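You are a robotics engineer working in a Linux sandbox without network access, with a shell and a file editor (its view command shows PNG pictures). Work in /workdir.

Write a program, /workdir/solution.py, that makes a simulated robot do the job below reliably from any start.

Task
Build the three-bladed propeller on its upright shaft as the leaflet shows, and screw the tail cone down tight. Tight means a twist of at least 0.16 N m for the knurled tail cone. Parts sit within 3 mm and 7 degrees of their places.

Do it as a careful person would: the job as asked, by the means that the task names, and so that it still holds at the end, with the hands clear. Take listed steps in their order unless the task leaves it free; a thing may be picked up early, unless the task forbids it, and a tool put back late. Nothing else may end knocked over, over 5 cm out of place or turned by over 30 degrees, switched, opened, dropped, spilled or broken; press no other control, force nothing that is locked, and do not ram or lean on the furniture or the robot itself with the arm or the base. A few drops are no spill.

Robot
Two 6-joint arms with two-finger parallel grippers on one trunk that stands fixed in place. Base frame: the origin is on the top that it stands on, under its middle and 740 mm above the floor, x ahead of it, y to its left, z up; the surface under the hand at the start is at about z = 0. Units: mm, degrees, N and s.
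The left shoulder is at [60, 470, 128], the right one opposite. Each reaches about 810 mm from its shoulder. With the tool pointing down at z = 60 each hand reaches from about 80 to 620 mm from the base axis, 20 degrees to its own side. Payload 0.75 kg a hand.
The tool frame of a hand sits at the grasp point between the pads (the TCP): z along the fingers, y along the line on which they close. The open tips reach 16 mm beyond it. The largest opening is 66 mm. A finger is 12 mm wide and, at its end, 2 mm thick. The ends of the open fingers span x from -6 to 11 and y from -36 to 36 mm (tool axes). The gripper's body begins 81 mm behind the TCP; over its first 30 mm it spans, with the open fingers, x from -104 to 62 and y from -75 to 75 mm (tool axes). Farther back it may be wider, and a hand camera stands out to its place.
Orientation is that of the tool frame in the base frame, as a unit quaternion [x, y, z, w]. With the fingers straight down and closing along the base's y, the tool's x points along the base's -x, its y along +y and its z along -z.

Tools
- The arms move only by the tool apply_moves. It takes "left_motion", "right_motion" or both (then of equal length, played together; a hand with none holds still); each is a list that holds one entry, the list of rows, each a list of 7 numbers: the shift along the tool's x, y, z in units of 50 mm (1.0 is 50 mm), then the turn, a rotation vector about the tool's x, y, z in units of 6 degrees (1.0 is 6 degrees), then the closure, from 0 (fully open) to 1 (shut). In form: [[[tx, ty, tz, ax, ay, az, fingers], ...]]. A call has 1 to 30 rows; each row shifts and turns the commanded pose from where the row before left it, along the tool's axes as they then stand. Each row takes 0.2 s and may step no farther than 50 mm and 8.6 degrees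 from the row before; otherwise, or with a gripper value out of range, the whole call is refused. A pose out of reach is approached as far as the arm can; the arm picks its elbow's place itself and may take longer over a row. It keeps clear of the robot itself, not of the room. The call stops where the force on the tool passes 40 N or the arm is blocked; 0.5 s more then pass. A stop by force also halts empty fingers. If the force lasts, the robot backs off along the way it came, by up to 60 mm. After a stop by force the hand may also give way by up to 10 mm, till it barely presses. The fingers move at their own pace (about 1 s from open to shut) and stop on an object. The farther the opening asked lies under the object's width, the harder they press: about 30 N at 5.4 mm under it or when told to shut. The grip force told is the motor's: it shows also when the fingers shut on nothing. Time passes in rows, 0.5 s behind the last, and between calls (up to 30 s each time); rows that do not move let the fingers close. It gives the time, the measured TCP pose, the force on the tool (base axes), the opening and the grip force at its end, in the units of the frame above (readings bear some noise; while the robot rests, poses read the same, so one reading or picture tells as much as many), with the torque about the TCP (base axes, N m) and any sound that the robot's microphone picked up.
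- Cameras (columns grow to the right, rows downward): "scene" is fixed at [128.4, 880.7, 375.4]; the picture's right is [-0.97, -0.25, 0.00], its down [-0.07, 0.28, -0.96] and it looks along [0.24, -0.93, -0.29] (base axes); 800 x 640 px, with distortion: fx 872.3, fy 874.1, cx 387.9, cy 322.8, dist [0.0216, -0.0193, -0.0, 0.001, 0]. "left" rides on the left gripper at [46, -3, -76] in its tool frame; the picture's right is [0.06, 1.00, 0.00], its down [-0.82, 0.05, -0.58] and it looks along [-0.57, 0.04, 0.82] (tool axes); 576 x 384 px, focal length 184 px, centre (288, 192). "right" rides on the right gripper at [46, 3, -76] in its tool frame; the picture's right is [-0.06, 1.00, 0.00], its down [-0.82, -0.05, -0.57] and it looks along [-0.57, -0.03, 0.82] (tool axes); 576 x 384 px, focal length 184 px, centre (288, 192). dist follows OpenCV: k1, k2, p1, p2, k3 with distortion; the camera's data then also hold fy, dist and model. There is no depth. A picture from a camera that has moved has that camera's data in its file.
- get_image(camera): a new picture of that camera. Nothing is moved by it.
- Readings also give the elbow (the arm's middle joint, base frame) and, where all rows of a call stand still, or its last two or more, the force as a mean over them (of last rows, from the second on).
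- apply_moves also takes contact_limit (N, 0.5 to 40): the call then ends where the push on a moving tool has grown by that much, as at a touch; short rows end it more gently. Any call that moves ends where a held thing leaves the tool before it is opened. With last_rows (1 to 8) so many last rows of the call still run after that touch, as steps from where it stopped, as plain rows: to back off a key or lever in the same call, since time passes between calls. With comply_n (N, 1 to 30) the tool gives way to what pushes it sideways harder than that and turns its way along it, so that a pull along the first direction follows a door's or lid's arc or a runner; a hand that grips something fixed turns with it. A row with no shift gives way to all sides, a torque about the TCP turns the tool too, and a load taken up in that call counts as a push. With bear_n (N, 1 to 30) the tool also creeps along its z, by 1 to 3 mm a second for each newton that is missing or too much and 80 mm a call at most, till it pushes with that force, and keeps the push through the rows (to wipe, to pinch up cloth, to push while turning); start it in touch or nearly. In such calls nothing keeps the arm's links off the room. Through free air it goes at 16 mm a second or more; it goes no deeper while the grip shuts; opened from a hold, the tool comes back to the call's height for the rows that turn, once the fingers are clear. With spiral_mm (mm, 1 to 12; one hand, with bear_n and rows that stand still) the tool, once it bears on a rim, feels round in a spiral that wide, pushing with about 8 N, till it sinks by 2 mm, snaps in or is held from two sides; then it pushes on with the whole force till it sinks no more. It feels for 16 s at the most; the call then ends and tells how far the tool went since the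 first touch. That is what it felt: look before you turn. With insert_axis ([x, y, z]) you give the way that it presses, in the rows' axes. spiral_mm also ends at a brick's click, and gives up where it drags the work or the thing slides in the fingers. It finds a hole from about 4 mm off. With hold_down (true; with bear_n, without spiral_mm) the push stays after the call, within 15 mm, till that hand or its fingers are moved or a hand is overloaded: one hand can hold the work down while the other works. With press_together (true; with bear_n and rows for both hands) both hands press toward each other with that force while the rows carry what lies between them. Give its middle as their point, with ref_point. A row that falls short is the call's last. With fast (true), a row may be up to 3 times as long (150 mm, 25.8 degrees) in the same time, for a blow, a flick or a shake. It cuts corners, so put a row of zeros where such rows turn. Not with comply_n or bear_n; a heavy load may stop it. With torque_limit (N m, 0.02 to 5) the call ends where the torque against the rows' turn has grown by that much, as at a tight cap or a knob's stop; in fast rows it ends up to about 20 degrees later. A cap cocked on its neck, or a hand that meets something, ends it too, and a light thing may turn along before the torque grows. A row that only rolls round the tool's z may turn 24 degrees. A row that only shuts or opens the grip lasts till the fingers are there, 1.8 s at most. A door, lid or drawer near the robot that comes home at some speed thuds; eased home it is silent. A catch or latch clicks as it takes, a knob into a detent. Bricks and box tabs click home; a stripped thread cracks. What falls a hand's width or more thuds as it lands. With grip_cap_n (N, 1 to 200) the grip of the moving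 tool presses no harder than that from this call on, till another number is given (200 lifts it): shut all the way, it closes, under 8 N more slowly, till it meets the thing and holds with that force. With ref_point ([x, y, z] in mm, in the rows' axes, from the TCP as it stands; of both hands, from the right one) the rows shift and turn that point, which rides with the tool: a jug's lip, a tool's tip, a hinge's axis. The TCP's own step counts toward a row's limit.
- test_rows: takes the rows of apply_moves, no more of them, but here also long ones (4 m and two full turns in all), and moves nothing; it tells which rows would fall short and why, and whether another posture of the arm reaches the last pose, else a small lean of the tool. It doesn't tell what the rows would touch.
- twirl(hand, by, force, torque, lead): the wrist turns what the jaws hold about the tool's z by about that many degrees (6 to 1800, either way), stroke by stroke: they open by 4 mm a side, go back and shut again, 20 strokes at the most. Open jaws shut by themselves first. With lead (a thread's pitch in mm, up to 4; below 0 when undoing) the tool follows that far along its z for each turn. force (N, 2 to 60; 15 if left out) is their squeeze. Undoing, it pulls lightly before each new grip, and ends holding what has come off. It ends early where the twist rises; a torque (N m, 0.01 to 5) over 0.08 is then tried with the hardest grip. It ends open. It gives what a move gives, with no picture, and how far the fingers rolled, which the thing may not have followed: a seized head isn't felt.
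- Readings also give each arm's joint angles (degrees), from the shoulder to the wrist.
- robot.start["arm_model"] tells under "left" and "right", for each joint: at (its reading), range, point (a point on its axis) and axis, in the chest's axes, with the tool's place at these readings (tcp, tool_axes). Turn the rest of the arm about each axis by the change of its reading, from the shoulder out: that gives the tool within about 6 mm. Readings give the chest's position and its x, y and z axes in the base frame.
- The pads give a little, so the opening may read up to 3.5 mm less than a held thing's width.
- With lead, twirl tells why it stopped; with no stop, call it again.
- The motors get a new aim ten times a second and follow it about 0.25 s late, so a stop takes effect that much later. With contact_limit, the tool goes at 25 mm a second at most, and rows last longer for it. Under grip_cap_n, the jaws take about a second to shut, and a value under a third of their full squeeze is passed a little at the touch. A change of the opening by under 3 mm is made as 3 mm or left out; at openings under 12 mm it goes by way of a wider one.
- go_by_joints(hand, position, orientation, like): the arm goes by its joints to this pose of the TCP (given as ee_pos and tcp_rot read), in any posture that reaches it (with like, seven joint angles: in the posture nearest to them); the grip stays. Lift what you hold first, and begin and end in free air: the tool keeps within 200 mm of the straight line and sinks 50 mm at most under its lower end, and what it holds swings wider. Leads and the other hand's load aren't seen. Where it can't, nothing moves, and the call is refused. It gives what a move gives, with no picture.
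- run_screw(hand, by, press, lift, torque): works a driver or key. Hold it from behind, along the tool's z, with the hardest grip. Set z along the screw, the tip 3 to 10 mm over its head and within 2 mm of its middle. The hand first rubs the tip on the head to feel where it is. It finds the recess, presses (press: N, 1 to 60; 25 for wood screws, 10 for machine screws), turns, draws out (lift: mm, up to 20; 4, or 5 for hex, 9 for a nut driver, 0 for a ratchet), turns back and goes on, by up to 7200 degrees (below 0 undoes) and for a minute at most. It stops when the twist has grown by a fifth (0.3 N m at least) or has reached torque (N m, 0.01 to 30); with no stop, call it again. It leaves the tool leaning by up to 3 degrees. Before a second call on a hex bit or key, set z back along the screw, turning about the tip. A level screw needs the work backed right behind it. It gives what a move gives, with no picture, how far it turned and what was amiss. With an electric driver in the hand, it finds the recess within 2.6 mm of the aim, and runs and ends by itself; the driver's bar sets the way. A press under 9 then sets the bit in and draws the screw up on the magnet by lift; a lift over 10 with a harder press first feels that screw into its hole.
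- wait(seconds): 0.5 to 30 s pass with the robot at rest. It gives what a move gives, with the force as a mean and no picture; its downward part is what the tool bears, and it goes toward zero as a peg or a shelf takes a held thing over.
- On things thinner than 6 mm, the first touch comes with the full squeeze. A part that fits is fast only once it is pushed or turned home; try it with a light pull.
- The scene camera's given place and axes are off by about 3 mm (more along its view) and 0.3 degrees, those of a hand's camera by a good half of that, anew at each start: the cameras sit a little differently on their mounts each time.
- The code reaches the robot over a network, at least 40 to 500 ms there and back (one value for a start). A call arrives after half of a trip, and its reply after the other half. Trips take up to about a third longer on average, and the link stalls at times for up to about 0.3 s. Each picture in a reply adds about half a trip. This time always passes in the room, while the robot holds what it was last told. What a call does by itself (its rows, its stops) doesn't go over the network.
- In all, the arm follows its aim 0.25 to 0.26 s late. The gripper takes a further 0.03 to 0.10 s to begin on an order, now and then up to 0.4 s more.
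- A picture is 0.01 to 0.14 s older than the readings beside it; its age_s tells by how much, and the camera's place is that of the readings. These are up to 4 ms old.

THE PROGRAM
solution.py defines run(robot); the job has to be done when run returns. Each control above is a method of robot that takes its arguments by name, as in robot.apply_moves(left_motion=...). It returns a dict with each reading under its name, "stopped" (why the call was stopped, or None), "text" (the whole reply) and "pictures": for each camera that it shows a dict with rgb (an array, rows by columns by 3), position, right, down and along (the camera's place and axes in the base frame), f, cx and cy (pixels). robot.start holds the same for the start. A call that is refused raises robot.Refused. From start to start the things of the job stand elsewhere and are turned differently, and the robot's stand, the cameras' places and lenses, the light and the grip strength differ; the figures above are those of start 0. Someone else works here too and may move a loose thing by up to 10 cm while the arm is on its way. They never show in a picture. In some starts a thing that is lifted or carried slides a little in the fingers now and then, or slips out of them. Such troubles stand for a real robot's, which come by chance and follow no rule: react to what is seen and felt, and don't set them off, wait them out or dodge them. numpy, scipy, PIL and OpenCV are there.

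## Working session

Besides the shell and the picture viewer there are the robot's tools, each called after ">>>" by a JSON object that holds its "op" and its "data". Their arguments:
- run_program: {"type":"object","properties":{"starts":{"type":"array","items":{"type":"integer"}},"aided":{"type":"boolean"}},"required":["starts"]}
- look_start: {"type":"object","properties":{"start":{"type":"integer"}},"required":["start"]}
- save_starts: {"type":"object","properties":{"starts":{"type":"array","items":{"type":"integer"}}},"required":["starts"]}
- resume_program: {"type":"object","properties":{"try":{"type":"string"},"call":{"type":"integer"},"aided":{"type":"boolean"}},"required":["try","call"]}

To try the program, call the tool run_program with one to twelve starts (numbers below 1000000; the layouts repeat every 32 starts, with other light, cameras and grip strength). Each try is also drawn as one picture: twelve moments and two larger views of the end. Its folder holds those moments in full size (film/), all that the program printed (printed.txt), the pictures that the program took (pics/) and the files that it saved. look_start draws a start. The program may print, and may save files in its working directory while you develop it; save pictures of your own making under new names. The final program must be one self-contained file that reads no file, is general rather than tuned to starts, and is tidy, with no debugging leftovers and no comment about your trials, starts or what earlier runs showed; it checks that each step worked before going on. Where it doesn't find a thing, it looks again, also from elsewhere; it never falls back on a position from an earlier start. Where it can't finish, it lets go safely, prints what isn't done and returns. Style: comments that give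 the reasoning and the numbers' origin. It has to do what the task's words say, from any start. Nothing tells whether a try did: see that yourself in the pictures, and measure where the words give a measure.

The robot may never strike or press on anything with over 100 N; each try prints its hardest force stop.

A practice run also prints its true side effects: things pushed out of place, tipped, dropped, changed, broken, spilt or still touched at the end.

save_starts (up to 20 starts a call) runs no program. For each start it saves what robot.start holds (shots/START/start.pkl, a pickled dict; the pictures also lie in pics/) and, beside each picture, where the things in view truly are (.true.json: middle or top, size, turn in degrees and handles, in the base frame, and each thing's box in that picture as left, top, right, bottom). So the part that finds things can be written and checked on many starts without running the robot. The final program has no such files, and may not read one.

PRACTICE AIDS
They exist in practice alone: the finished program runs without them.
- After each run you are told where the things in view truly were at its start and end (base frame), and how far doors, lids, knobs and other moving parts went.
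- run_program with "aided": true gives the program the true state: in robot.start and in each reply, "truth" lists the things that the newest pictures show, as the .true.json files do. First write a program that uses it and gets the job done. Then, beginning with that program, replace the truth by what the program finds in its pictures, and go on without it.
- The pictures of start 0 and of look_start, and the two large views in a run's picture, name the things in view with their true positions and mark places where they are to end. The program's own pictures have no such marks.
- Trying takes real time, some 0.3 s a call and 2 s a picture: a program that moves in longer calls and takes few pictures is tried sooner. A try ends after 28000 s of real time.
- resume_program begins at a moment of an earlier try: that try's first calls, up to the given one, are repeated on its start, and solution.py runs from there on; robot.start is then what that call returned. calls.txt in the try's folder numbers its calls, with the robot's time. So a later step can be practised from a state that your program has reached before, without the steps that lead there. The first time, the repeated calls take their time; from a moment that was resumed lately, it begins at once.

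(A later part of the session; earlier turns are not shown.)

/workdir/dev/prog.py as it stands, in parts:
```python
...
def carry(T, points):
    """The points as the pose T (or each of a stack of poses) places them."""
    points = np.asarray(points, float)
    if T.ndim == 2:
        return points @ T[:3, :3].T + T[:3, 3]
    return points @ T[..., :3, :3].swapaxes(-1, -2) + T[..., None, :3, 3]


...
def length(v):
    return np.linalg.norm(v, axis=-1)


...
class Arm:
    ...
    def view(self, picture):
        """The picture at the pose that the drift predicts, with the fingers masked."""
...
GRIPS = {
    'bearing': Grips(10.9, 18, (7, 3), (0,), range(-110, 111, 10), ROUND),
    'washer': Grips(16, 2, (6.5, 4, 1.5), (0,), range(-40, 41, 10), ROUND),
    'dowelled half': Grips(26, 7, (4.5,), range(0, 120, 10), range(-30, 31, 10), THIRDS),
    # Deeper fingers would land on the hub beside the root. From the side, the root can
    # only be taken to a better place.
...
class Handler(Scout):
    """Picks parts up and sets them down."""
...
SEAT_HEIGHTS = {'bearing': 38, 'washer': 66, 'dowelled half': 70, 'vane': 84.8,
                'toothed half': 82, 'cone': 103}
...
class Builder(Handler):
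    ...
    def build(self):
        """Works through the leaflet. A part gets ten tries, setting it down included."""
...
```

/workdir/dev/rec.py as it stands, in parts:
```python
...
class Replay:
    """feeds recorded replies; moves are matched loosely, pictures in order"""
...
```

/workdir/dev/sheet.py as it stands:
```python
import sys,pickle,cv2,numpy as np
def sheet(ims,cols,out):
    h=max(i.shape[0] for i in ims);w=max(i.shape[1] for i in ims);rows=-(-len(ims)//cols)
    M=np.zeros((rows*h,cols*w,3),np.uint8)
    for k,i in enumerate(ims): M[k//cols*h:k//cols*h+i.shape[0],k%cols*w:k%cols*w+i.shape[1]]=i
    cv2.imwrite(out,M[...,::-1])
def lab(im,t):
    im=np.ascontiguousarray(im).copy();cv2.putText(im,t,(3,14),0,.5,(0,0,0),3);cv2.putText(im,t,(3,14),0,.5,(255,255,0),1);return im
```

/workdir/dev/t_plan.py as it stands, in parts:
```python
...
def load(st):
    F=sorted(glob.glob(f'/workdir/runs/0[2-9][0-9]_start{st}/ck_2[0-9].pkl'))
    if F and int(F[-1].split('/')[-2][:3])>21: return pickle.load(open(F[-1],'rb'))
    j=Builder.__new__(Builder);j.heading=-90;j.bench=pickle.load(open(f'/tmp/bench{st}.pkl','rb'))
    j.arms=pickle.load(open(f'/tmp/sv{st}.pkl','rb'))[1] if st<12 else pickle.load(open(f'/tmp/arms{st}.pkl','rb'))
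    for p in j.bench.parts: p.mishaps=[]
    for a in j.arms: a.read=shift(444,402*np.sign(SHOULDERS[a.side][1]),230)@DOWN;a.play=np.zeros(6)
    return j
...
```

```bash
cd /workdir && awk -F'[][ ]' '$2>=200 && $2<=330' runs/027_start10/log.txt | cut -c1-150; grep -n "locate.*False" runs/027_start*/log.txt
```

```text
[206 309s] grip right 0 -> 7.75 22.9
[208 309s] gauge 0.69 [ 3.8  0.2 14.1] [0. 0. 0.]
[208 309s] picked True lean 11 grip 11
[208 309s] start_on
[211 309s] gauge 0.60 [ 3.9  0.4 13.3] [0.1 1.1 0.5]
[214 309s] gauge 0.61 [ 4.1  0.3 13. ] [-0.5  1.4  0.3]
[214 309s] hub -0.1 -> -92.2
[214 309s] miss [ 1.1  0.7 15.   0.3 -0.6  0. ]
[218 329s] settle False [-0.   0.2 -2.4 -0.3  0.4 -0. ]
[219 329s] gauge 0.59 [ 4.   0.1 14.2] [-0.1  0.1 -0.1]
[219 329s] hub 0.1 -> -92.1
[219 329s] miss [ 0.7  0.5 18.2 -1.  -0.2  0.5]
[219 329s] settle False [-0.7 -0.5 -1.3  1.   0.2 -0.5]
[220 329s] gauge 0.61 [ 3.9  0.2 13.7] [-0.1  0.7  0.2]
[220 329s] hub -0.0 -> -92.1
[220 329s] miss [ 0.8  0.4 18.7 -0.3 -0.1  0.2]
[220 329s] settle False [-0.8 -0.4 -1.8  0.3  0.1 -0.2]
[221 329s] gauge 0.60 [ 3.8  0.2 13.8] [-0.1  0.7  0.1]
[221 329s] hub -0.1 -> -92.2
[221 329s] miss [ 0.8  0.4 18.6 -0.3 -0.1  0.3]
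[222 331s] miss [-0.1 -0.4 15.7 -0.4 -0.1  0.2]
[223 332s] miss [-0.3 -0.  12.2 -0.6  0.1  0.2]
[224 333s] miss [-0.5 -1.4  5.3 -1.4  0.5  0.2]
[225 333s] gauge 0.66 [-0.7 -0.9 24. ] [-0.1 -7.5 -1.8]
[225 333s] miss [-1.3 -4.2 -5.5 -9.5  0.5  2.3]
[235 333s] gauge 0.61 [-1.5 -1.3 24.1] [ 1.1 -7.1 -2.1]
[235 333s] hub 0.2 -> -92.0
[235 333s] miss [ 0.3  0.1 14.8  0.3  1.4  0.5]
[236 349s] miss [-0.5 -0.8 14.7  0.3  1.3  0.5]
[237 350s] miss [-0.7 -1.1 14.   0.1  1.5  0.5]
[238 352s] miss [-0.4 -0.6 11.1  0.1  1.5  0.6]
[239 353s] miss [-1.1 -1.7  3.1 -0.8  2.1  0.6]
[240 353s] gauge 0.63 [-1.2 -0.8 23.4] [ 0.6 -6.2 -1.2]
[240 353s] miss [ 0.2 -0.7  4.   0.1  1.7 -0.4]
[241 355s] miss [ 2.1  0.6  3.3  0.6 -0.4 -0.2]
[243 361s] miss [ 1.7  0.8  3.4  0.5 -0.6  0.1]
[246 361s] gauge 0.62 [-1.  -0.8 22.6] [ 0.2 -5.8 -1.3]
[246 361s] miss [ 1.8  1.5  4.3  1.  -1.1  0.1]
[254 361s] hub 2.4 -> -89.6
[254 361s] on_stack vane 0.19 [-2.  -0.3  1.2  3.7  0.2  3.7]
[254 361s] on_stack vane 0.59 [0.  0.2 0.5 0.1 3.3 0.9]
[254 361s] on_stack vane 0.13 [ 0.1 -0.2 -0.7 -0.2 -0.9 -0.3]
[254 361s] stack [('vane', True)]
[254 361s] TROUBLE a vane has come off the stack
[254 361s] RECOVER vane 0
[254 361s] CHECKPOINT 254 recover
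[262 361s] hub -0.1 -> -89.7
[262 361s] on_stack vane 0.19 [-2.  -0.5  1.1  5.1  1.   4.1]
[262 361s] on_stack vane 0.55 [-0.  -0.1  0.6 -0.2  3.3  1.5]
[262 361s] on_stack vane 0.19 [ 0.7  0.4 -0.8  3.3 -6.5  2. ]
[262 361s] stack [('vane', True)]
[287 361s] stock board [324.  93.] leaflet [ -0.03 538.83]
[287 361s]     toothed half 1.13 [441.9 323.2  11.9] tilt 0.6 xhead -169.2 zhead -5
[287 361s]     vane 1.06 [312.5  44.7  48.7] tilt 32.1 xhead -69.7 zhead -61
[287 361s]     vane 0.96 [ 195.6 -100.6   10.4] tilt 34.2 xhead 60.6 zhead 155
[287 361s]     cone 0.62 [359.9 275.3  31.2] tilt 106.6 xhead -56.8 zhead 125
[287 361s] CHECKPOINT 287 vane
[288 361s] === PLAN vane left cost 2.6 at [313.  45.  49.] lean 7 grip 32
[292 361s] sight vane 1.04 [312.5  44.5  49.1] tilt 32.4 xhead -70.1 zhead -61
[293 361s] === PLAN vane left cost 2.5 at [313.  44.  49.] lean 6 grip 32
[300 445s] grip left 0 -> 7.9 22.9
[302 445s] gauge 0.77 [ 1.9  0.1 14.3] [0. 0. 0.]
[302 445s] picked True lean 7 grip 28
[302 445s] start_on
[305 445s] gauge 0.75 [ 1.9 -0.  14.4] [-0.6 -0.4 -0. ]
[309 445s] gauge 0.60 [ 1.8  0.1 14.4] [-0.5 -0.3  0. ]
[309 445s] hub -0.2 -> -89.9
[309 445s] miss [-0.3  1.1 16.9  0.1  0.   0.2]
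[312 445s] gauge 0.63 [ 1.8  0.  14.5] [-0.3 -0.4 -0.2]
[312 445s] hub -0.0 -> -89.9
[312 445s] miss [-0.4  0.9 16.6 -0.1  0.1 -0.2]
[316 445s] gauge 0.59 [ 1.8  0.1 14.3] [-0.4 -0.2  0.1]
[316 445s] hub 0.1 -> -89.8
[316 445s] miss [-0.7  1.2 16.1  0.  -0.2 -0.5]
[320 445s] gauge 0.55 [ 1.9  0.2 14.5] [-0.4 -0.4  0.3]
[320 445s] hub 0.1 -> -89.8
[320 445s] miss [-0.6  1.1 15.4 -0.2 -0.1 -0.2]
[321 476s] miss [ 0.2  0.1 15.8 -0.3 -0.  -0.2]
[322 477s] miss [-0.1  0.5 14.7 -0.1  0.  -0.3]
[323 479s] miss [-0.3  0.2 14.4 -0.2  0.1 -0.4]
[324 480s] miss [-0.3 -0.7 11.8 -0.1  0.4 -0.3]
[325 481s] miss [ 0.2 -1.  11.  -0.1  0.4 -0.1]
[326 482s] miss [-1.  -0.7  3.5  0.6  1.  -0.3]
[327 482s] gauge 0.56 [ 2.  -0.2 14.7] [-0.4 -0.6 -0.6]
[327 482s] miss [-2.   0.2  3.   0.4  1.4  0.5]
[328 484s] miss [-0.5 -1.5  2.4 -0.3  0.3  0.2]
[330 490s] miss [ 1.2 -1.5  2.5 -0.5 -0.5  0. ]
runs/027_start28/log.txt:12:[30 0s] locate left False play [0. 0. 0. 0. 0. 0.]
runs/027_start5/log.txt:248:[432 800s] locate left False play [0. 0. 0. 0. 0. 0.]
runs/027_start8/log.txt:14:[36 0s] locate left False play [0. 0. 0. 0. 0. 0.]
runs/027_start8/log.txt:15:[39 0s] locate left False play [0. 0. 0. 0. 0. 0.]
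runs/027_start8/log.txt:268:[521 807s] locate right False play [0. 0. 0. 0. 0. 0.]
runs/027_start8/log.txt:270:[527 840s] locate right False play [0. 0. 0. 0. 0. 0.]
```

```bash
cd /workdir && python dev/vs.py 027_start10 219 262 'gauge|stack' 2>&1 | tail -2; cat dev/vs.py
```

```text
    h=max(i.shape[0] for i in ims);w=max(i.shape[1] for i in ims);rows=-(-len(ims)//cols)
ValueError: max() iterable argument is empty
import sys,glob,cv2
from sheet import sheet
run=sys.argv[1];a,b=(int(sys.argv[2]),int(sys.argv[3])) if len(sys.argv)>3 else (0,9999)
pat=sys.argv[4] if len(sys.argv)>4 else ''
F=[f for f in sorted(glob.glob(f'/workdir/runs/{run}/v/*{pat}*.jpg')) if a<=int(f.split('/')[-1][:4])<=b]
if not pat: F=[f for f in F if not('look' in f and any(g!=f and g.split('/')[-1][:4]==f.split('/')[-1][:4] and 'gauge' in g for g in F))]
print(len(F));sheet([cv2.imread(f)[...,::-1] for f in F[:16]],4,'/workdir/pics/v.png')
```

```bash
cd /workdir && python dev/vs.py 027_start10 219 254
```

```text
11
```

View /workdir/pics/v.png

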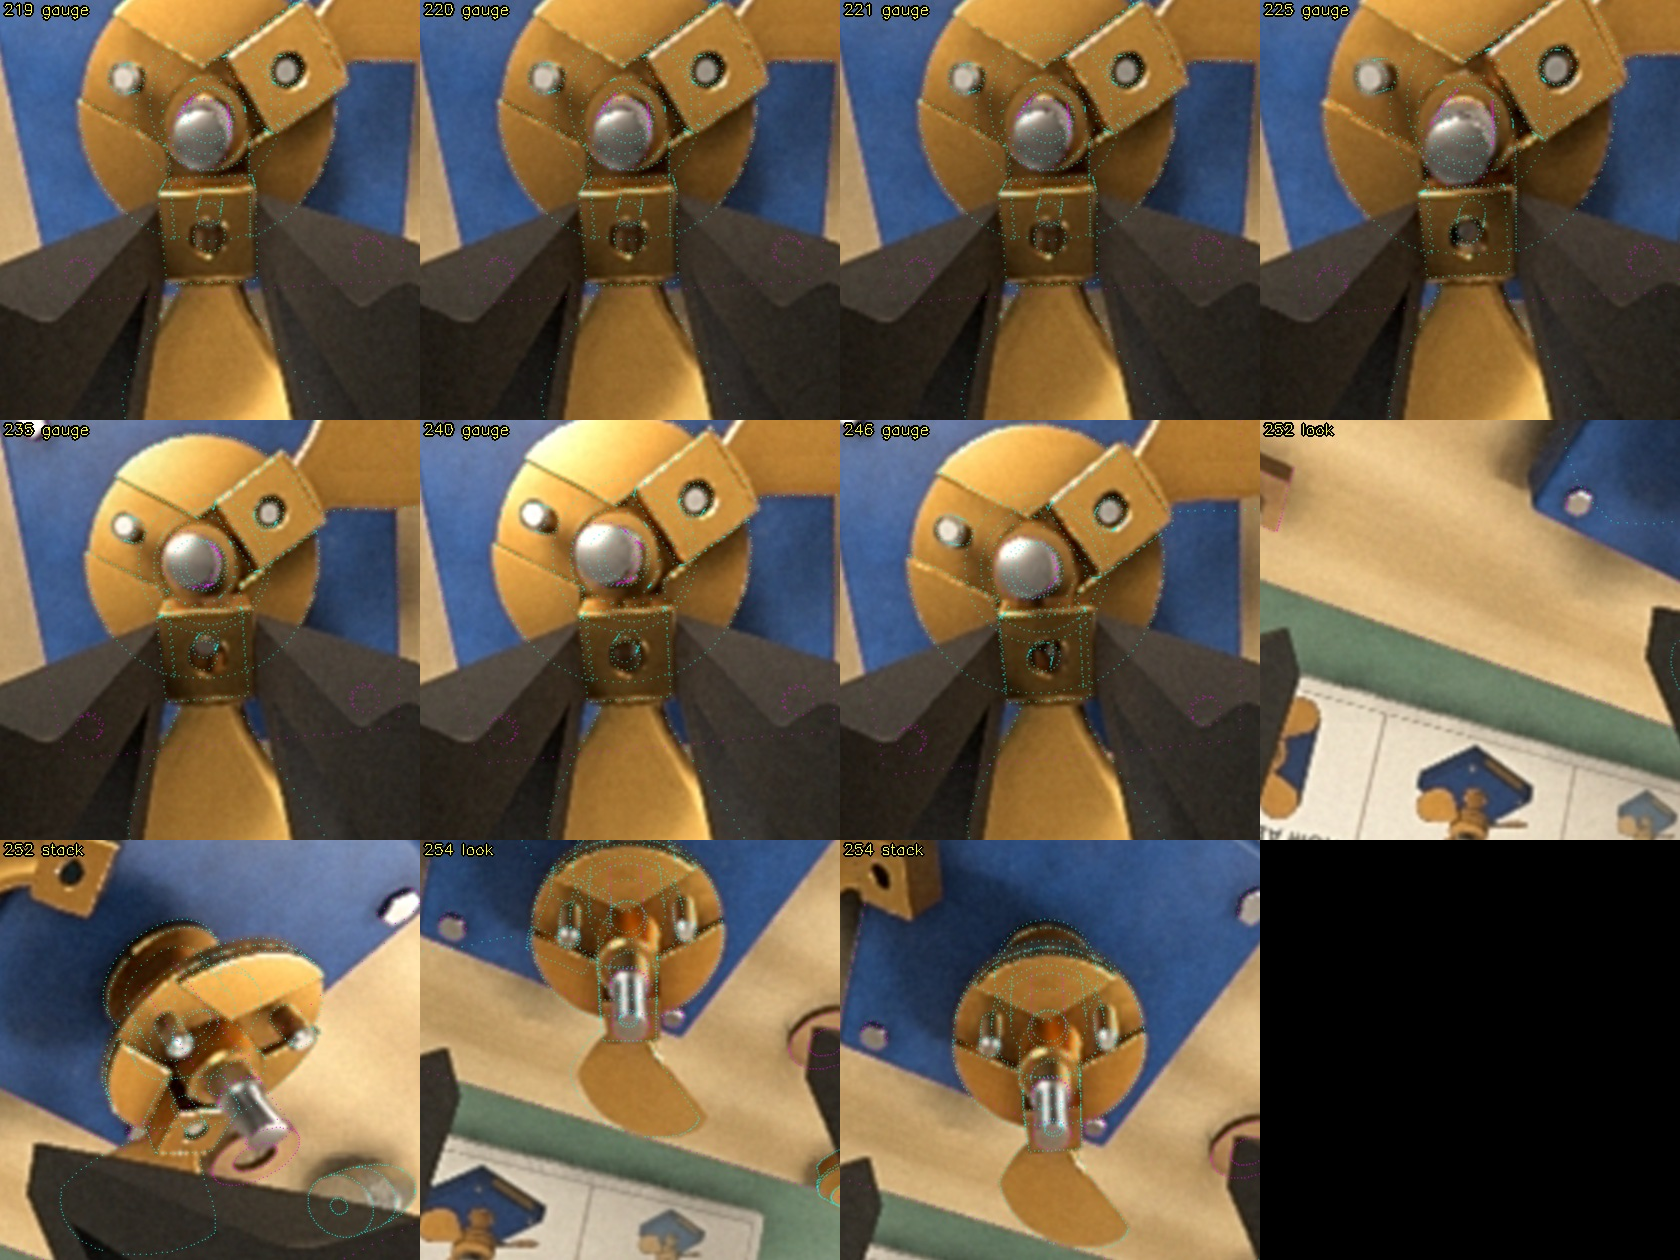

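```bash
cd /workdir && cat > dev/jumps.py <<'E'
import sys,glob,re,numpy as np
for f in sorted(g for r in sys.argv[1:] for g in glob.glob(f'/workdir/runs/{r}_start*/log.txt')):
    prev=None;kind=''
    for l in open(f):
        if 'PLAN' in l: kind=l.split('PLAN')[1].split()[0]
        if '] grip' in l: prev=None
        m=re.match(r'\[(\d+) .*gauge (\S+) \[(.*?)\] \[(.*?)\]',l)
        if m:
            v=np.array((m[3]+' '+m[4]).split(),float)
            if prev is not None and (np.linalg.norm((v-prev)[:3])>2.5 or np.linalg.norm((v-prev)[3:])>7): print(f.split('/')[-2],m[1],kind,ps,m[2],prev[:3],(v-prev).round(1))
            prev=v;ps=m[2]
E
python dev/jumps.py 024 027
```

```text
024_start12 188 vane 0.48 0.63 [ 2.7  1.4 13.8] [-0.3 -1.   2.3 11.1  1.   0.8]
024_start12 220 vane 0.73 0.52 [ 2.2  0.2 16.4] [ 0.4  1.2 -2.3 -7.  -4.4 -1.7]
024_start12 225 vane 0.52 0.68 [ 2.6  1.4 14.1] [-0.2 -1.5  2.3  6.4  4.   2.1]
024_start12 403 vane 0.22 0.39 [ 2.1  1.3 18.4] [ 1.1  0.1 -1.1 -0.1 18.1 -0.4]
024_start12 449 vane 0.37 0.38 [ 2.5  1.5 19.1] [ 0.2  0.6 -2.5  1.5 -3.6 -0.5]
024_start2 404 cone 0.72 0.69 [-3.6 -0.   8.2] [ 1.   0.  -1.8 -0.  -7.7 -0.4]
024_start27 311 vane 0.40 0.49 [ 3.   2.8 15. ] [ 0.  -2.1 10.3  4.8  9.9  1.7]
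024_start27 316 vane 0.49 0.47 [ 3.   0.7 25.3] [ 0.2  1.9  2.5  0.8  3.3 -2.3]
024_start28 96 washer 0.77 0.76 [ 4.  -0.  12.2] [ 1.6  0.  -3.6  1.6 11.6 -0. ]
024_start28 149 dowelled 0.53 0.53 [ 5.2 -0.2 17. ] [ 1.5  0.  -2.5  0.3  4.5 -0.7]
024_start28 231 vane 0.30 0.41 [ 3.1 -0.3 14.7] [ 8.   0.1 11.8 -0.7  0.3  0.7]
024_start31 263 vane 0.28 0.37 [ 3.   1.6 17.1] [ 2.3  0.2 -2.4  0.4 11.2 -0.9]
027_start10 225 vane 0.60 0.66 [ 3.8  0.2 13.8] [-4.5 -1.1 10.2  0.  -8.2 -1.9]
027_start25 241 vane 0.65 0.74 [ 3.9  0.  23. ] [ 1.1  0.4 -2.6 -2.  -2.5 -1. ]
027_start25 447 cone 0.52 0.48 [12.7  0.1 13.6] [-2.8  0.1 -0.3 -0.1  8.7  0.4]
027_start28 91 washer 0.61 0.62 [ 3.8  0.1 11.9] [ 0.5 -0.1 -1.9  0.1  8.5 -0.1]
027_start28 108 washer 0.67 0.68 [ 4.4 -0.1 10. ] [ 1.2  0.1 -2.5  1.3  6.  -0.1]
027_start28 174 vane 0.67 0.61 [ 3.   0.  17.3] [-3.  -0.3  3.4 -0.4 -1.4 -0.9]
027_start3 97 washer 0.64 0.67 [ 3.5  0.  13.4] [-0.9  0.   2.5  0.1 -7.   0. ]
027_start6 108 washer 0.81 0.85 [ 4.6  0.  12.9] [-0.1  0.1  1.  -0.1 20.4  0.1]
027_start6 110 washer 0.85 0.79 [ 4.5  0.1 13.9] [ 2.2 -0.1 -4.2 -0.2  4.6  0. ]
027_start9 107 washer 0.63 0.80 [ 4.   0.1 11.7] [ -1.6   0.2   3.7   0.1 -13.3   0.1]
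```

```bash
cd /workdir && awk -F'[][ ]' '$2>=215 && $2<=262' runs/027_start25/log.txt | cut -c1-120; awk -F'[][ ]' '$2>=150 && $2<=215' runs/027_start28/log.txt | cut -c1-120;  awk -F'[][ ]' '$2>=90 && $2<=120' runs/027_start6/log.txt | cut -c1-120; python dev/vs.py 027_start25 222 256 gauge; cp pics/v.png pics/v2.png;  python dev/vs.py 027_start28 160 204 gauge
```

```text
[222 350s] hub -1.5 -> -89.4
[222 350s] on_stack vane 0.15 [-0.8 -0.  -1.  -6.1 -0.2  1.6]
[222 350s] on_stack vane 0.21 [-0.5  0.2 -8.6  2.  -3.  -0.7]
[222 350s] on_stack vane 0.73 [ 0.5  0.3  0.1 -2.2 -2.9  0.8]
[222 350s] stack [('vane', True)]
[222 350s] CHECKPOINT 222 vane
[223 350s] === PLAN vane right cost 14.2 at [ 313. -194.   23.] lean 7 grip 26
[227 350s] sight vane 1.08 [ 313.2 -194.2   21.4] tilt 18.2 xhead 168.4 zhead -126
[228 350s] === PLAN vane right cost 16.6 at [ 313. -194.   21.] lean 8 grip 26
[236 389s] grip right 0 -> 7.7 32.5
[238 389s] gauge 0.65 [ 3.9  0.  23. ] [0. 0. 0.]
[238 389s] picked True lean 8 grip 7
[238 389s] start_on
[241 389s] gauge 0.74 [ 5.   0.4 20.4] [-2.  -2.5 -1. ]
[245 389s] gauge 0.75 [ 4.9  0.3 20.5] [-2.3 -2.5 -1. ]
[245 389s] hub -2.0 -> -91.4
[245 389s] miss [ 1.8 -0.5 17.7  0.1  0.5  2. ]
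[248 389s] gauge 0.75 [ 4.9  0.3 20.6] [-2.3 -2.4 -1. ]
[248 389s] hub 0.2 -> -91.2
[248 389s] miss [ 0.8 -0.8 17.1  0.1  0.7 -0.1]
[252 389s] gauge 0.75 [ 4.9  0.4 20.5] [-2.1 -2.5 -1.1]
[252 389s] hub -0.3 -> -91.5
[252 389s] miss [ 0.7 -0.9 16.5  0.   0.5  0.5]
[254 389s] gauge 0.76 [ 4.9  0.3 20.4] [-2.1 -2.7 -1.1]
[254 389s] hub 0.9 -> -90.6
[254 389s] miss [ 0.4 -0.7 16.5  0.2  0.5 -0.8]
[255 417s] miss [-0.7  0.5 15.7  0.3  0.4 -0.7]
[256 418s] miss [-1.1 -0.2 11.8 -0.3  0.7 -0.8]
[257 420s] miss [-0.8  0.6 10.9 -0.3  0.7 -0.8]
[258 421s] miss [-1.6  0.4  4.8 -0.9  1.2 -0.8]
[259 421s] gauge 0.74 [ 4.7  0.3 20.7] [-1.  -3.6 -1.7]
[259 421s] miss [-0.6 -0.2  4.2  0.   0.2 -0.3]
[260 423s] miss [-0.8  1.3 -0.8  0.2 -0.   0.3]
[261 423s] gauge 0.74 [ 4.7  0.4 20.6] [ 0.8 -3.2 -1.9]
[261 423s] miss [ 0.   0.7 -0.8 -0.2 -1.7  0.3]
[156 239s] hub 0.3 -> -89.7
[156 239s] on_stack dowelled half 0.65 [ 0.3  0.4  1.3  0.6 -1.4  0.4]
[156 239s] stack [('dowe', True)]
[156 239s] CHECKPOINT 156 vane
[157 239s] === PLAN vane left cost 1.7 at [176. -24.   9.] lean 12 grip 12
[158 256s] travel left [ 0.08  2.04 -3.17  0.39  1.51  0.23]
[161 256s] sight vane 1.06 [175.7 -23.9  10.5] tilt 24.0 xhead 33.4 zhead 128
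[162 256s] === PLAN vane left cost 1.4 at [176. -24.  10.] lean 12 grip 12
[169 268s] grip left 0 -> 7.75 25.9
[171 268s] gauge 0.67 [ 3.   0.  17.3] [0. 0. 0.]
[171 268s] picked True lean 12 grip 12
[171 268s] start_on
[174 268s] gauge 0.61 [-0.  -0.3 20.7] [-0.4 -1.4 -0.9]
[178 268s] gauge 0.63 [ 0.  -0.6 20.5] [ 0.7 -1.4 -1.4]
[178 268s] hub -0.8 -> -90.1
[178 268s] miss [ 0.3 -0.3 17.4 -1.  -0.5  1.7]
[179 285s] miss [ 0.8 -0.8 16.  -1.1 -0.6  1.7]
[180 286s] miss [-0.2 -0.8 11.4 -0.7 -0.   1.8]
[181 287s] miss [-0.6 -0.8  8.  -0.4  0.3  1.8]
[182 289s] miss [-0.5 -0.8  8.  -0.5  0.2  1.9]
[183 290s] miss [-0.3 -1.   7.8 -0.2  0.4  1.6]
[184 291s] miss [-0.2 -1.2  7.7 -0.2  0.4  1.7]
[185 291s] gauge 0.57 [ 0.5 -0.9 20.4] [ 0.8 -1.6 -1.9]
[185 291s] miss [-0.3 -1.9  7.7 -0.1  0.4  2.3]
[191 291s] gauge 0.60 [ 0.1 -0.3 20.5] [ 0.4 -1.2 -0.9]
[191 291s] hub -0.3 -> -90.5
[191 291s] miss [ 0.1 -0.1 18.  -0.2  0.3 -0.8]
[192 300s] miss [-0.1  0.2 16.   0.1  0.5 -0.9]
[193 302s] miss [-0.5  0.2 13.8  0.2  0.6 -0.9]
[194 303s] miss [-0.3  0.7  9.4  0.6  0.9 -0.8]
[195 304s] miss [-0.4  0.7  7.7  0.8  1.1 -0.8]
[196 305s] miss [-0.4  0.7  7.7  0.8  1.1 -0.8]
[197 306s] miss [-0.2  0.5  7.7  0.7  1.2 -0.8]
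[197 306s] SPIRAL
[198 316s] STOP stopped in row 3 (left hand): it sank and bears again, or is held from two sides; the commanded pose is 
[199 316s] gauge 0.66 [ 0.1  0.2 20.3] [ 0.4  0.8 -0.4]
[199 316s] miss [ 2.   0.5 -5.8  0.9  3.7 -2. ]
[200 318s] miss [ 2.2  1.8 -5.  -0.4  0.2 -0.3]
[201 318s] gauge 0.60 [ 0.6  0.4 19.6] [-0.1  1.3  0.1]
[201 318s] miss [ 1.8  1.5 -4.3 -0.3  0.9 -0.8]
[209 318s] hub 0.1 -> -90.3
[209 318s] on_stack vane 0.20 [-1.  -0.1 -1.2 -1.3  0.7  1.9]
[209 318s] on_stack vane 0.67 [-0.1  0.   0.6 -0.   3.6 -1.1]
[209 318s] on_stack vane 0.22 [ 0.3 -0.  -0.7 -0.8  1.7  0. ]
[209 318s] stack [('vane', True)]
[209 318s] CHECKPOINT 209 vane
[210 318s] === PLAN vane left cost 3.0 at [350. -50.  31.] lean 17 grip 20
[214 318s] sight vane 1.16 [350.1 -50.2  31.5] tilt 4.0 xhead -90.1 zhead -108
[215 318s] === PLAN vane left cost 2.6 at [350. -50.  32.] lean 16 grip 20
[90 156s] gauge 0.67 [ 4.6 -0.  12.6] [0. 0. 0.]
[90 156s] picked True lean 2 grip 1
[90 156s] start_on
[93 156s] gauge 0.66 [ 4.6  0.  12.8] [ 0.1 -1.3 -0. ]
[98 156s] gauge 0.66 [ 4.7  0.  12.8] [ 0.3 -1.1 -0.1]
[98 156s] miss [ 1.1 -0.6 54.6  0.4  0.2 -0.2]
[102 156s] gauge 0.66 [ 4.6 -0.  12.8] [ 0.3 -1.3 -0.1]
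[102 156s] miss [ 0.5 -0.6 53.4  0.2  0.2  0.1]
[103 180s] miss [-0.6  0.6 52.1  0.5  0.4  0.1]
[104 181s] miss [-0.8  1.  47.2  1.3  0.9  0.1]
[105 183s] miss [-0.9  0.9 43.2  1.7  1.1  0.1]
[106 183s] gauge 0.81 [ 4.6  0.  12.9] [-0.1 -1.9 -0. ]
[106 183s] miss [-0.   0.3 43.2  1.2  0.6  0.1]
[107 186s] miss [ 0.  -0.7 27.9  0.1  0.1  0.2]
[108 186s] gauge 0.85 [ 4.5  0.1 13.9] [-0.2 18.5  0.1]
[108 186s] miss [ 0.9 -1.3 27.1 17.7 10.   0.2]
[109 190s] miss [ 1.2 -2.2 -2.1 -0.2 -0.4 -0. ]
[110 190s] gauge 0.79 [6.7 0.  9.7] [-0.4 23.1  0.1]
[110 190s] miss [-0.2  0.6  1.2  3.9  1.8  0. ]
[118 190s] on_stack washer 0.82 [ 0.2  0.   0.3 -3.2  0.2  0.3]
[118 190s] stack [('wash', True)]
[118 190s] CHECKPOINT 118 dowelled half
[119 190s] === PLAN dowelled half left cost 1.4 at [477. 303.  12.] lean 3 grip 0
6
7
```

View /workdir/pics/v2.png

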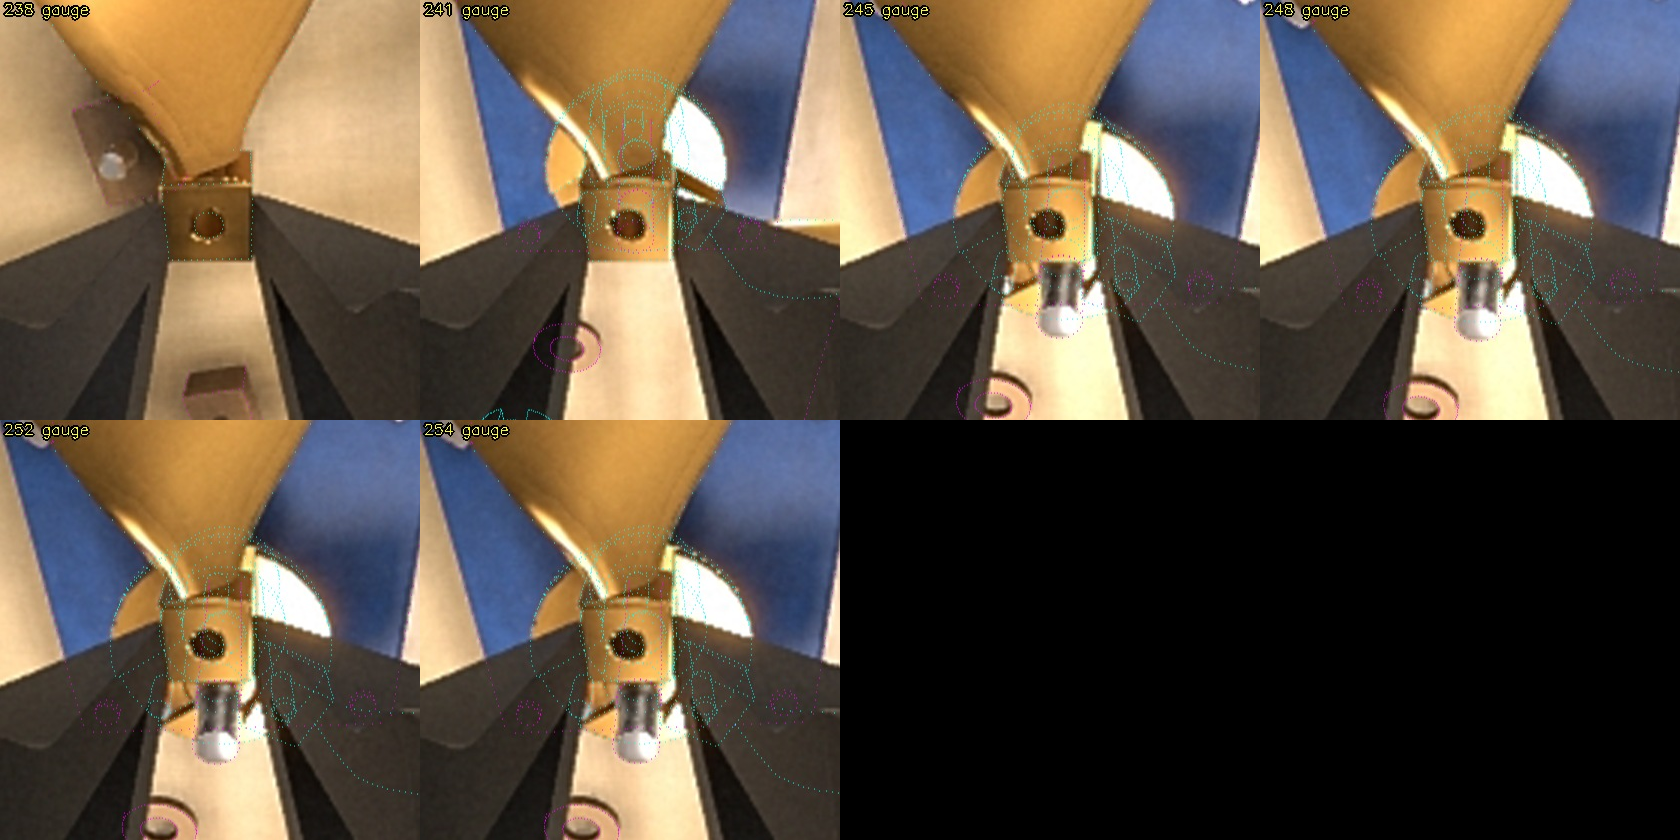

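View /workdir/pics/v.png

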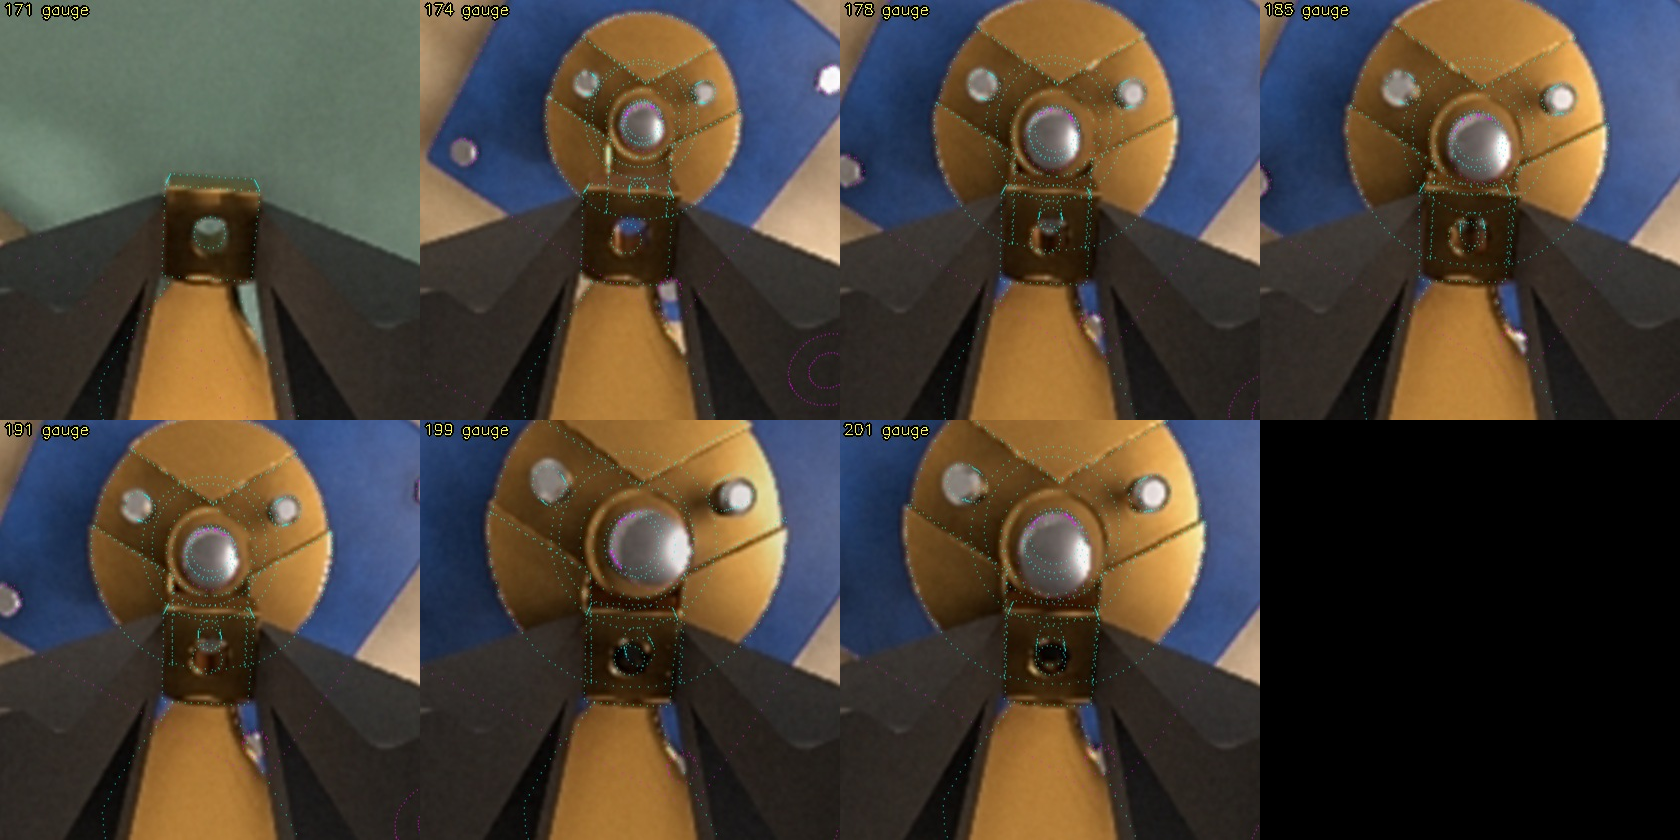

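```bash
cd /workdir/dev && export OMP_NUM_THREADS=1 OPENBLAS_NUM_THREADS=1 && cat > t_gather.py <<'E'
# replays runs with the code they ran with, and stores every find_in_hand call
import sys,pickle,glob,io,contextlib
import prog,rec
from prog import *
def one(run):
    out=[];R=rec.Replay(run);f0=prog.find_in_hand
    def f(view,kind,anchor,gp,blockers):
        r=f0(view,kind,anchor,gp,blockers);arm=[a for a in j.arms if a.load][0]
        out.append(dict(n=R.n,kind=kind,anchor=anchor,blocker=blockers[0][1],png=cv2.imencode('.png',view.raw)[1],f=view.focal,c=view.centre+.5,pose=view.pose,gain=arm.gain,free=np.packbits(view.free),side=arm.side,hold=hold[0],tool=arm.pose,res=r))
        return r
    prog.find_in_hand=f;hold=[0];t0=Handler.take_hold
    def th(arm,part): hold[0]+=1;t0(arm,part)
    Handler.take_hold=staticmethod(th)
    n=min(int(f.split('_')[-1][:-4]) for f in glob.glob(f'/workdir/runs/{run}/ck_*.pkl'))
    j=pickle.load(open(f'/workdir/runs/{run}/ck_{n}.pkl','rb'));R.n=n
    for a in j.arms:a.robot=R
    try: j.build()
    except rec.End: pass
    pickle.dump(out,open(f'/workdir/runs/{run}/gauges.pkl','wb'));prog.find_in_hand=f0;Handler.take_hold=staticmethod(t0)
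    return run,len(out),R.n,len(R.L)
if __name__=='__main__':
    from multiprocessing import Pool
    with Pool(2) as p:
        for o in p.imap(one,sorted(f.split('/')[-1] for r in sys.argv[1:] for f in glob.glob(f'/workdir/runs/{r}_start*'))): print(o,flush=True)
E
time python t_gather.py 027
```

```text
('027_start10', 63, 591, 595)
('027_start25', 61, 593, 598)
('027_start28', 57, 572, 576)
('027_start3', 62, 628, 632)
('027_start5', 58, 598, 602)
('027_start6', 53, 571, 575)
('027_start8', 64, 679, 683)
('027_start9', 61, 556, 560)
Starting over on a part: stopped in row 8 (left hand): the held thing left the tool
real	5m3.472s
user	9m28.197s
sys	0m1.928s
```

```bash
cd /workdir/dev && export OMP_NUM_THREADS=1 OPENBLAS_NUM_THREADS=1 && cat > t_gauge0.py <<'E'
from dbg import *
import pickle,itertools,sys
for f in sorted(glob.glob('/workdir/runs/*/gauges.pkl')):
    G=pickle.load(open(f,'rb'))
    for h,g in itertools.groupby(G,lambda d:d['hold']):
        g=list(g);k=g[0]['kind'];gp=GRIPS[k].point;eye=g[0]['pose'][:3,3];a=carry(g[0]['anchor'],gp);ray=(a-eye)/length(a-eye);lat=np.array([ray[2],0,-ray[0]])
        D=[carry(d['res'][0],gp)-a for d in g]
        z=(g[-1]['tool']@g[-1]['res'][0])[2,3]-SEAT_HEIGHTS[k]
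        print(f.split('/')[-2][4:],g[0]['n'],k[:4],a[[0,2]].round(1),'along',' '.join(f'{d@ray:.0f}' for d in D),'| lat',' '.join(f'{d@lat:.0f}' for d in D),f'| end {z:.1f}')
E
python t_gauge0.py
```

```text
start10 42 bear [3.8 9.1] along 1 -0 -0 -0 0 -0 | lat 0 0 0 0 0 0 | end -0.2
start10 82 wash [3.7 9.7] along 0 1 0 0 1 0 -0 | lat -0 0 0 0 0 0 0 | end -0.1
start10 121 dowe [ 3.2 11.1] along -0 -0 -0 -0 -0 -0 | lat 1 1 1 1 1 1 | end 1.1
start10 166 vane [ 4.3 15.4] along 0 -0 0 0 -0 | lat 0 0 -0 -0 0 | end 0.3
start10 208 vane [ 3.8 14.6] along -0 -1 -2 -0 -1 -1 10 11 10 9 | lat -0 -0 -0 0 -0 -0 -0 -1 -1 -1 | end 4.3
start10 302 vane [ 3.1 14.6] along 0 0 0 0 0 0 1 1 | lat -1 -1 -1 -1 -1 -1 -1 -1 | end 2.5
start10 356 vane [ 2.6 15.3] along -1 -0 -0 -0 -0 -0 | lat -0 -0 -0 -0 -0 0 | end 0.5
start10 404 toot [ 3.4 10.6] along -0 -0 -0 -0 -0 -0 | lat 0 -0 -0 -0 -0 -0 | end 0.4
start10 452 cone [ 3.9 10.9] along 1 1 | lat -1 -1 | end -64.9
start10 481 cone [ 1.2 10.4] along 0 -0 -0 -0 -0 -0 -0 | lat 0 0 0 0 0 0 0 | end 8.7
start25 45 bear [4.5 9.2] along 1 1 0 0 0 -0 | lat 0 1 1 1 1 1 | end 1.2
start25 94 wash [4.  8.9] along 0 0 0 2 2 2 1 1 1 | lat 0 0 0 1 1 1 1 1 1 | end 1.2
start25 157 dowe [ 3.4 11. ] along 0 -0 -0 -0 -0 -0 | lat -0 -0 -0 -0 -0 -0 | end 0.5
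start25 197 vane [ 3.5 14.3] along 0 0 -0 0 0 0 | lat 0 0 0 0 0 0 | end 0.2
start25 238 vane [ 3.9 18.4] along 4 1 2 2 2 1 2 2 | lat 2 2 2 2 2 2 2 2 | end -0.8
start25 285 vane [ 2.6 19. ] along 3 3 | lat 1 1 | end -36.5
start25 313 vane [ 3.5 14.5] along -0 0 -0 -0 -0 -1 | lat -0 -1 -0 -0 -0 -0 | end 1.3
start25 363 toot [2.9 9.8] along -0 -0 -1 -0 -1 -1 -1 -1 -0 | lat 0 0 0 0 0 0 0 0 0 | end 0.6
start25 414 cone [ 2.6 14.4] along 0 0 | lat -1 -1 | end -36.3
start25 444 cone [ 3.6 11.3] along -1 1 | lat 1 -2 | end -47.4
start25 473 cone [-0.2  9.5] along 0 -0 -0 -0 -0 | lat 0 0 0 0 0 | end 8.8
start28 45 bear [3.9 7.9] along 0 -0 -0 -0 -0 -0 | lat -0 -0 -0 -0 -0 -0 | end 0.3
start28 84 wash [3.5 9.2] along 0 1 -1 -2 -2 -2 -1 -4 -4 | lat 0 1 0 0 0 0 0 -0 -0 | end 1.2
start28 133 dowe [ 2.8 10.8] along -0 -0 -1 -1 -0 -0 | lat 1 1 1 1 1 1 | end 0.6
start28 171 vane [ 4.1 14.8] along 3 7 7 7 7 7 6 | lat 0 -1 -1 -1 -1 -1 -1 | end -4.3
start28 228 vane [ 3.2 13.8] along -0 -0 -0 -0 -0 | lat -0 -0 -0 -0 -1 | end 2.9
start28 269 vane [ 2.7 15.1] along -0 -0 | lat -0 0 | end -30.5
start28 295 vane [ 3.1 14.4] along -0 -0 -0 0 0 | lat 0 0 0 1 0 | end -0.0
start28 338 toot [4.  9.9] along -0 -0 -0 -0 -0 -0 | lat 0 0 0 0 0 0 | end 0.4
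start28 387 cone [2.9 9.1] along -0 -0 | lat 0 -0 | end -43.8
start28 413 cone [ 3.8 10.5] along -0 0 | lat 0 -0 | end -59.9
start28 445 cone [0.2 9.4] along 0 1 0 1 0 0 -1 | lat -0 -0 0 0 0 0 -1 | end 8.0
start3 43 bear [3.3 8.6] along 1 1 1 1 0 0 | lat -0 -0 -0 -0 -0 0 | end 0.3
start3 89 wash [ 3.7 10.4] along 1 1 3 3 4 3 3 3 2 | lat 0 0 1 1 1 1 1 1 1 | end -1.1
start3 135 dowe [ 3.2 11.7] along 0 0 0 0 0 0 0 | lat -0 -0 -0 -0 -0 -0 -0 | end 0.8
start3 184 vane [ 2.5 14.7] along -1 -1 -1 -1 -0 -1 | lat -0 -0 -0 -0 -1 -0 | end 0.6
start3 235 vane [ 3.4 16.7] along 0 0 0 0 0 0 0 -0 | lat -0 -0 -0 -0 -0 -0 -0 -1 | end 1.2
start3 284 vane [ 3.8 14.8] along -1 -1 -0 -1 -0 -1 | lat 0 0 0 0 0 0 | end 1.7
start3 335 toot [ 2.9 10.4] along -0 -0 -0 -1 -0 -0 -0 0 0 | lat -0 -0 -0 -0 -0 -0 -0 -0 -0 | end 0.6
start3 436 cone [ 2.7 10.4] along 1 1 | lat -2 -1 | end -34.5
start3 467 cone [ 4.3 10.4] along -0 -1 | lat 0 1 | end -49.0
start3 498 cone [-0.6 10.4] along 0 1 1 1 1 0 0 | lat -0 2 2 2 2 2 2 | end 8.8
start5 42 bear [4.  9.1] along 0 2 1 1 1 1 1 | lat 0 0 0 0 0 0 0 | end -0.3
start5 91 wash [ 3.8 10. ] along 1 1 0 1 0 0 | lat -0 -0 -0 -0 -0 -0 | end 1.3
start5 136 dowe [ 2.6 11.8] along 1 0 -0 -0 0 0 | lat 0 0 0 0 0 0 | end 0.7
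start5 180 vane [ 3.5 15.2] along -1 -1 -1 -1 -1 -1 -1 -1 | lat 0 0 0 0 0 0 0 0 | end -0.4
start5 230 vane [ 3.7 15.4] along -0 0 -0 -0 -0 -0 -0 -0 | lat 0 0 0 0 0 0 -0 -0 | end 1.4
start5 277 vane [ 2.7 14.8] along 1 1 1 1 2 1 | lat 0 0 0 0 0 0 | end 0.0
start5 326 toot [ 7.1 13.8] along -1 -1 -1 -1 -1 -1 -1 -1 -1 | lat -1 -1 -1 -1 -1 -1 -1 -1 -1 | end 0.3
start5 405 cone [-0.3 13.9] along -3 -2 | lat 2 1 | end -55.2
start5 435 cone [ 2.7 10.9] along 0 0 | lat 0 0 | end -62.0
start5 466 cone [0.1 9.3] along -0 -1 -1 -1 | lat 0 0 0 0 | end 8.5
start6 42 bear [3.8 9.5] along 1 0 -0 -0 -0 -0 -1 | lat 0 0 0 0 0 0 1 | end 1.1
start6 90 wash [ 4.7 10.1] along 1 1 1 1 1 2 -3 | lat 0 0 0 0 0 0 0 | end 1.2
start6 135 dowe [ 2.6 12.2] along 0 0 0 0 0 0 0 | lat -0 0 0 0 0 -0 -0 | end 1.5
start6 179 vane [ 4.2 13.8] along 0 0 0 0 0 0 0 0 | lat 0 0 0 0 0 0 0 0 | end 3.3
start6 241 vane [ 4.2 14. ] along -2 -1 -1 -1 -1 | lat -0 0 0 0 0 | end 2.5
start6 290 vane [ 4.3 14.5] along 2 2 2 2 2 | lat 2 2 2 2 2 | end -0.5
start6 331 toot [3.6 9.9] along -0 -0 -0 -0 -2 -2 | lat 0 -0 -0 -0 -0 -0 | end 0.8
start6 382 cone [4.4 9.3] along 0 -0 | lat -0 -0 | end -47.2
start6 411 cone [3.1 9.7] along 1 1 | lat 1 2 | end -61.3
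start6 440 cone [-0.3 10.3] along -0 -1 -1 -0 | lat 0 0 0 0 | end 9.0
start8 42 bear [4.7 9.7] along -0 -1 -1 -1 -1 -1 -1 -1 -1 | lat -0 -0 -0 -0 -0 -0 -0 -0 -0 | end 0.6
start8 103 wash [2.8 9.8] along -0 -1 -1 -1 -1 -1 -1 -1 -1 | lat 2 2 2 2 2 2 2 2 2 | end -0.4
start8 159 dowe [ 4.7 12.8] along -0 -0 -1 -0 -0 -1 -0 -1 -1 | lat 0 0 0 0 0 0 0 0 0 | end 1.4
start8 218 vane [ 3.7 14.8] along -0 -1 -1 -1 -1 -1 -1 -0 | lat -0 -0 -0 -0 -0 -0 -1 0 | end 0.2
start8 285 vane [ 3.2 14.7] along -1 -1 -1 -1 -1 -1 -1 -1 | lat 2 2 2 2 2 2 2 2 | end -0.0
start8 349 vane [ 4.8 15.5] along 1 2 2 2 2 2 | lat 2 2 2 2 2 2 | end -0.4
start8 396 toot [ 4.7 10.2] along -0 -1 -0 -0 -0 -0 | lat -0 -0 -0 -0 -0 -0 | end 0.4
start8 466 cone [ 1.8 17.4] along -1 -1 | lat 0 0 | end -40.5
start8 496 cone [3.6 9. ] along -1 -0 | lat 0 1 | end -62.3
start8 535 cone [0.9 9.4] along -0 -1 -1 -1 -1 | lat 1 1 1 1 3 | end 8.1
start9 42 bear [4.2 9.9] along 1 -0 -0 -0 0 -0 | lat 0 0 0 0 0 0 | end 0.6
start9 82 wash [ 4.  10.2] along 2 -0 -0 -0 -0 -0 3 3 3 3 2 | lat -0 -0 -0 -0 -0 -0 0 0 0 0 0 | end -0.8
start9 151 dowe [ 4.2 11.3] along 0 -0 -0 -0 -0 -0 -0 0 0 | lat 0 0 0 0 0 0 0 0 0 | end 0.4
start9 204 vane [ 4.4 15.7] along 0 -0 0 -0 -0 | lat 0 0 0 0 0 | end 0.2
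start9 244 vane [ 3.4 15.5] along -0 -1 -0 -0 0 | lat -0 -0 -0 -1 -0 | end -0.4
start9 282 vane [ 3.3 15.6] along -0 1 0 0 0 0 1 0 | lat 0 0 0 0 0 0 0 -0 | end -0.1
start9 335 toot [4.1 9.5] along -0 -0 -0 -0 -0 0 0 | lat 0 0 0 0 0 -0 -0 | end 0.5
start9 386 cone [ 4.5 13.9] along -1 -2 | lat 1 1 | end -47.3
start9 414 cone [ 4.9 10. ] along 0 -0 | lat -0 0 | end -60.9
start9 443 cone [0.2 9.7] along -0 -0 -1 -1 -1 -1 | lat -0 -0 0 0 0 0 | end 8.7
```

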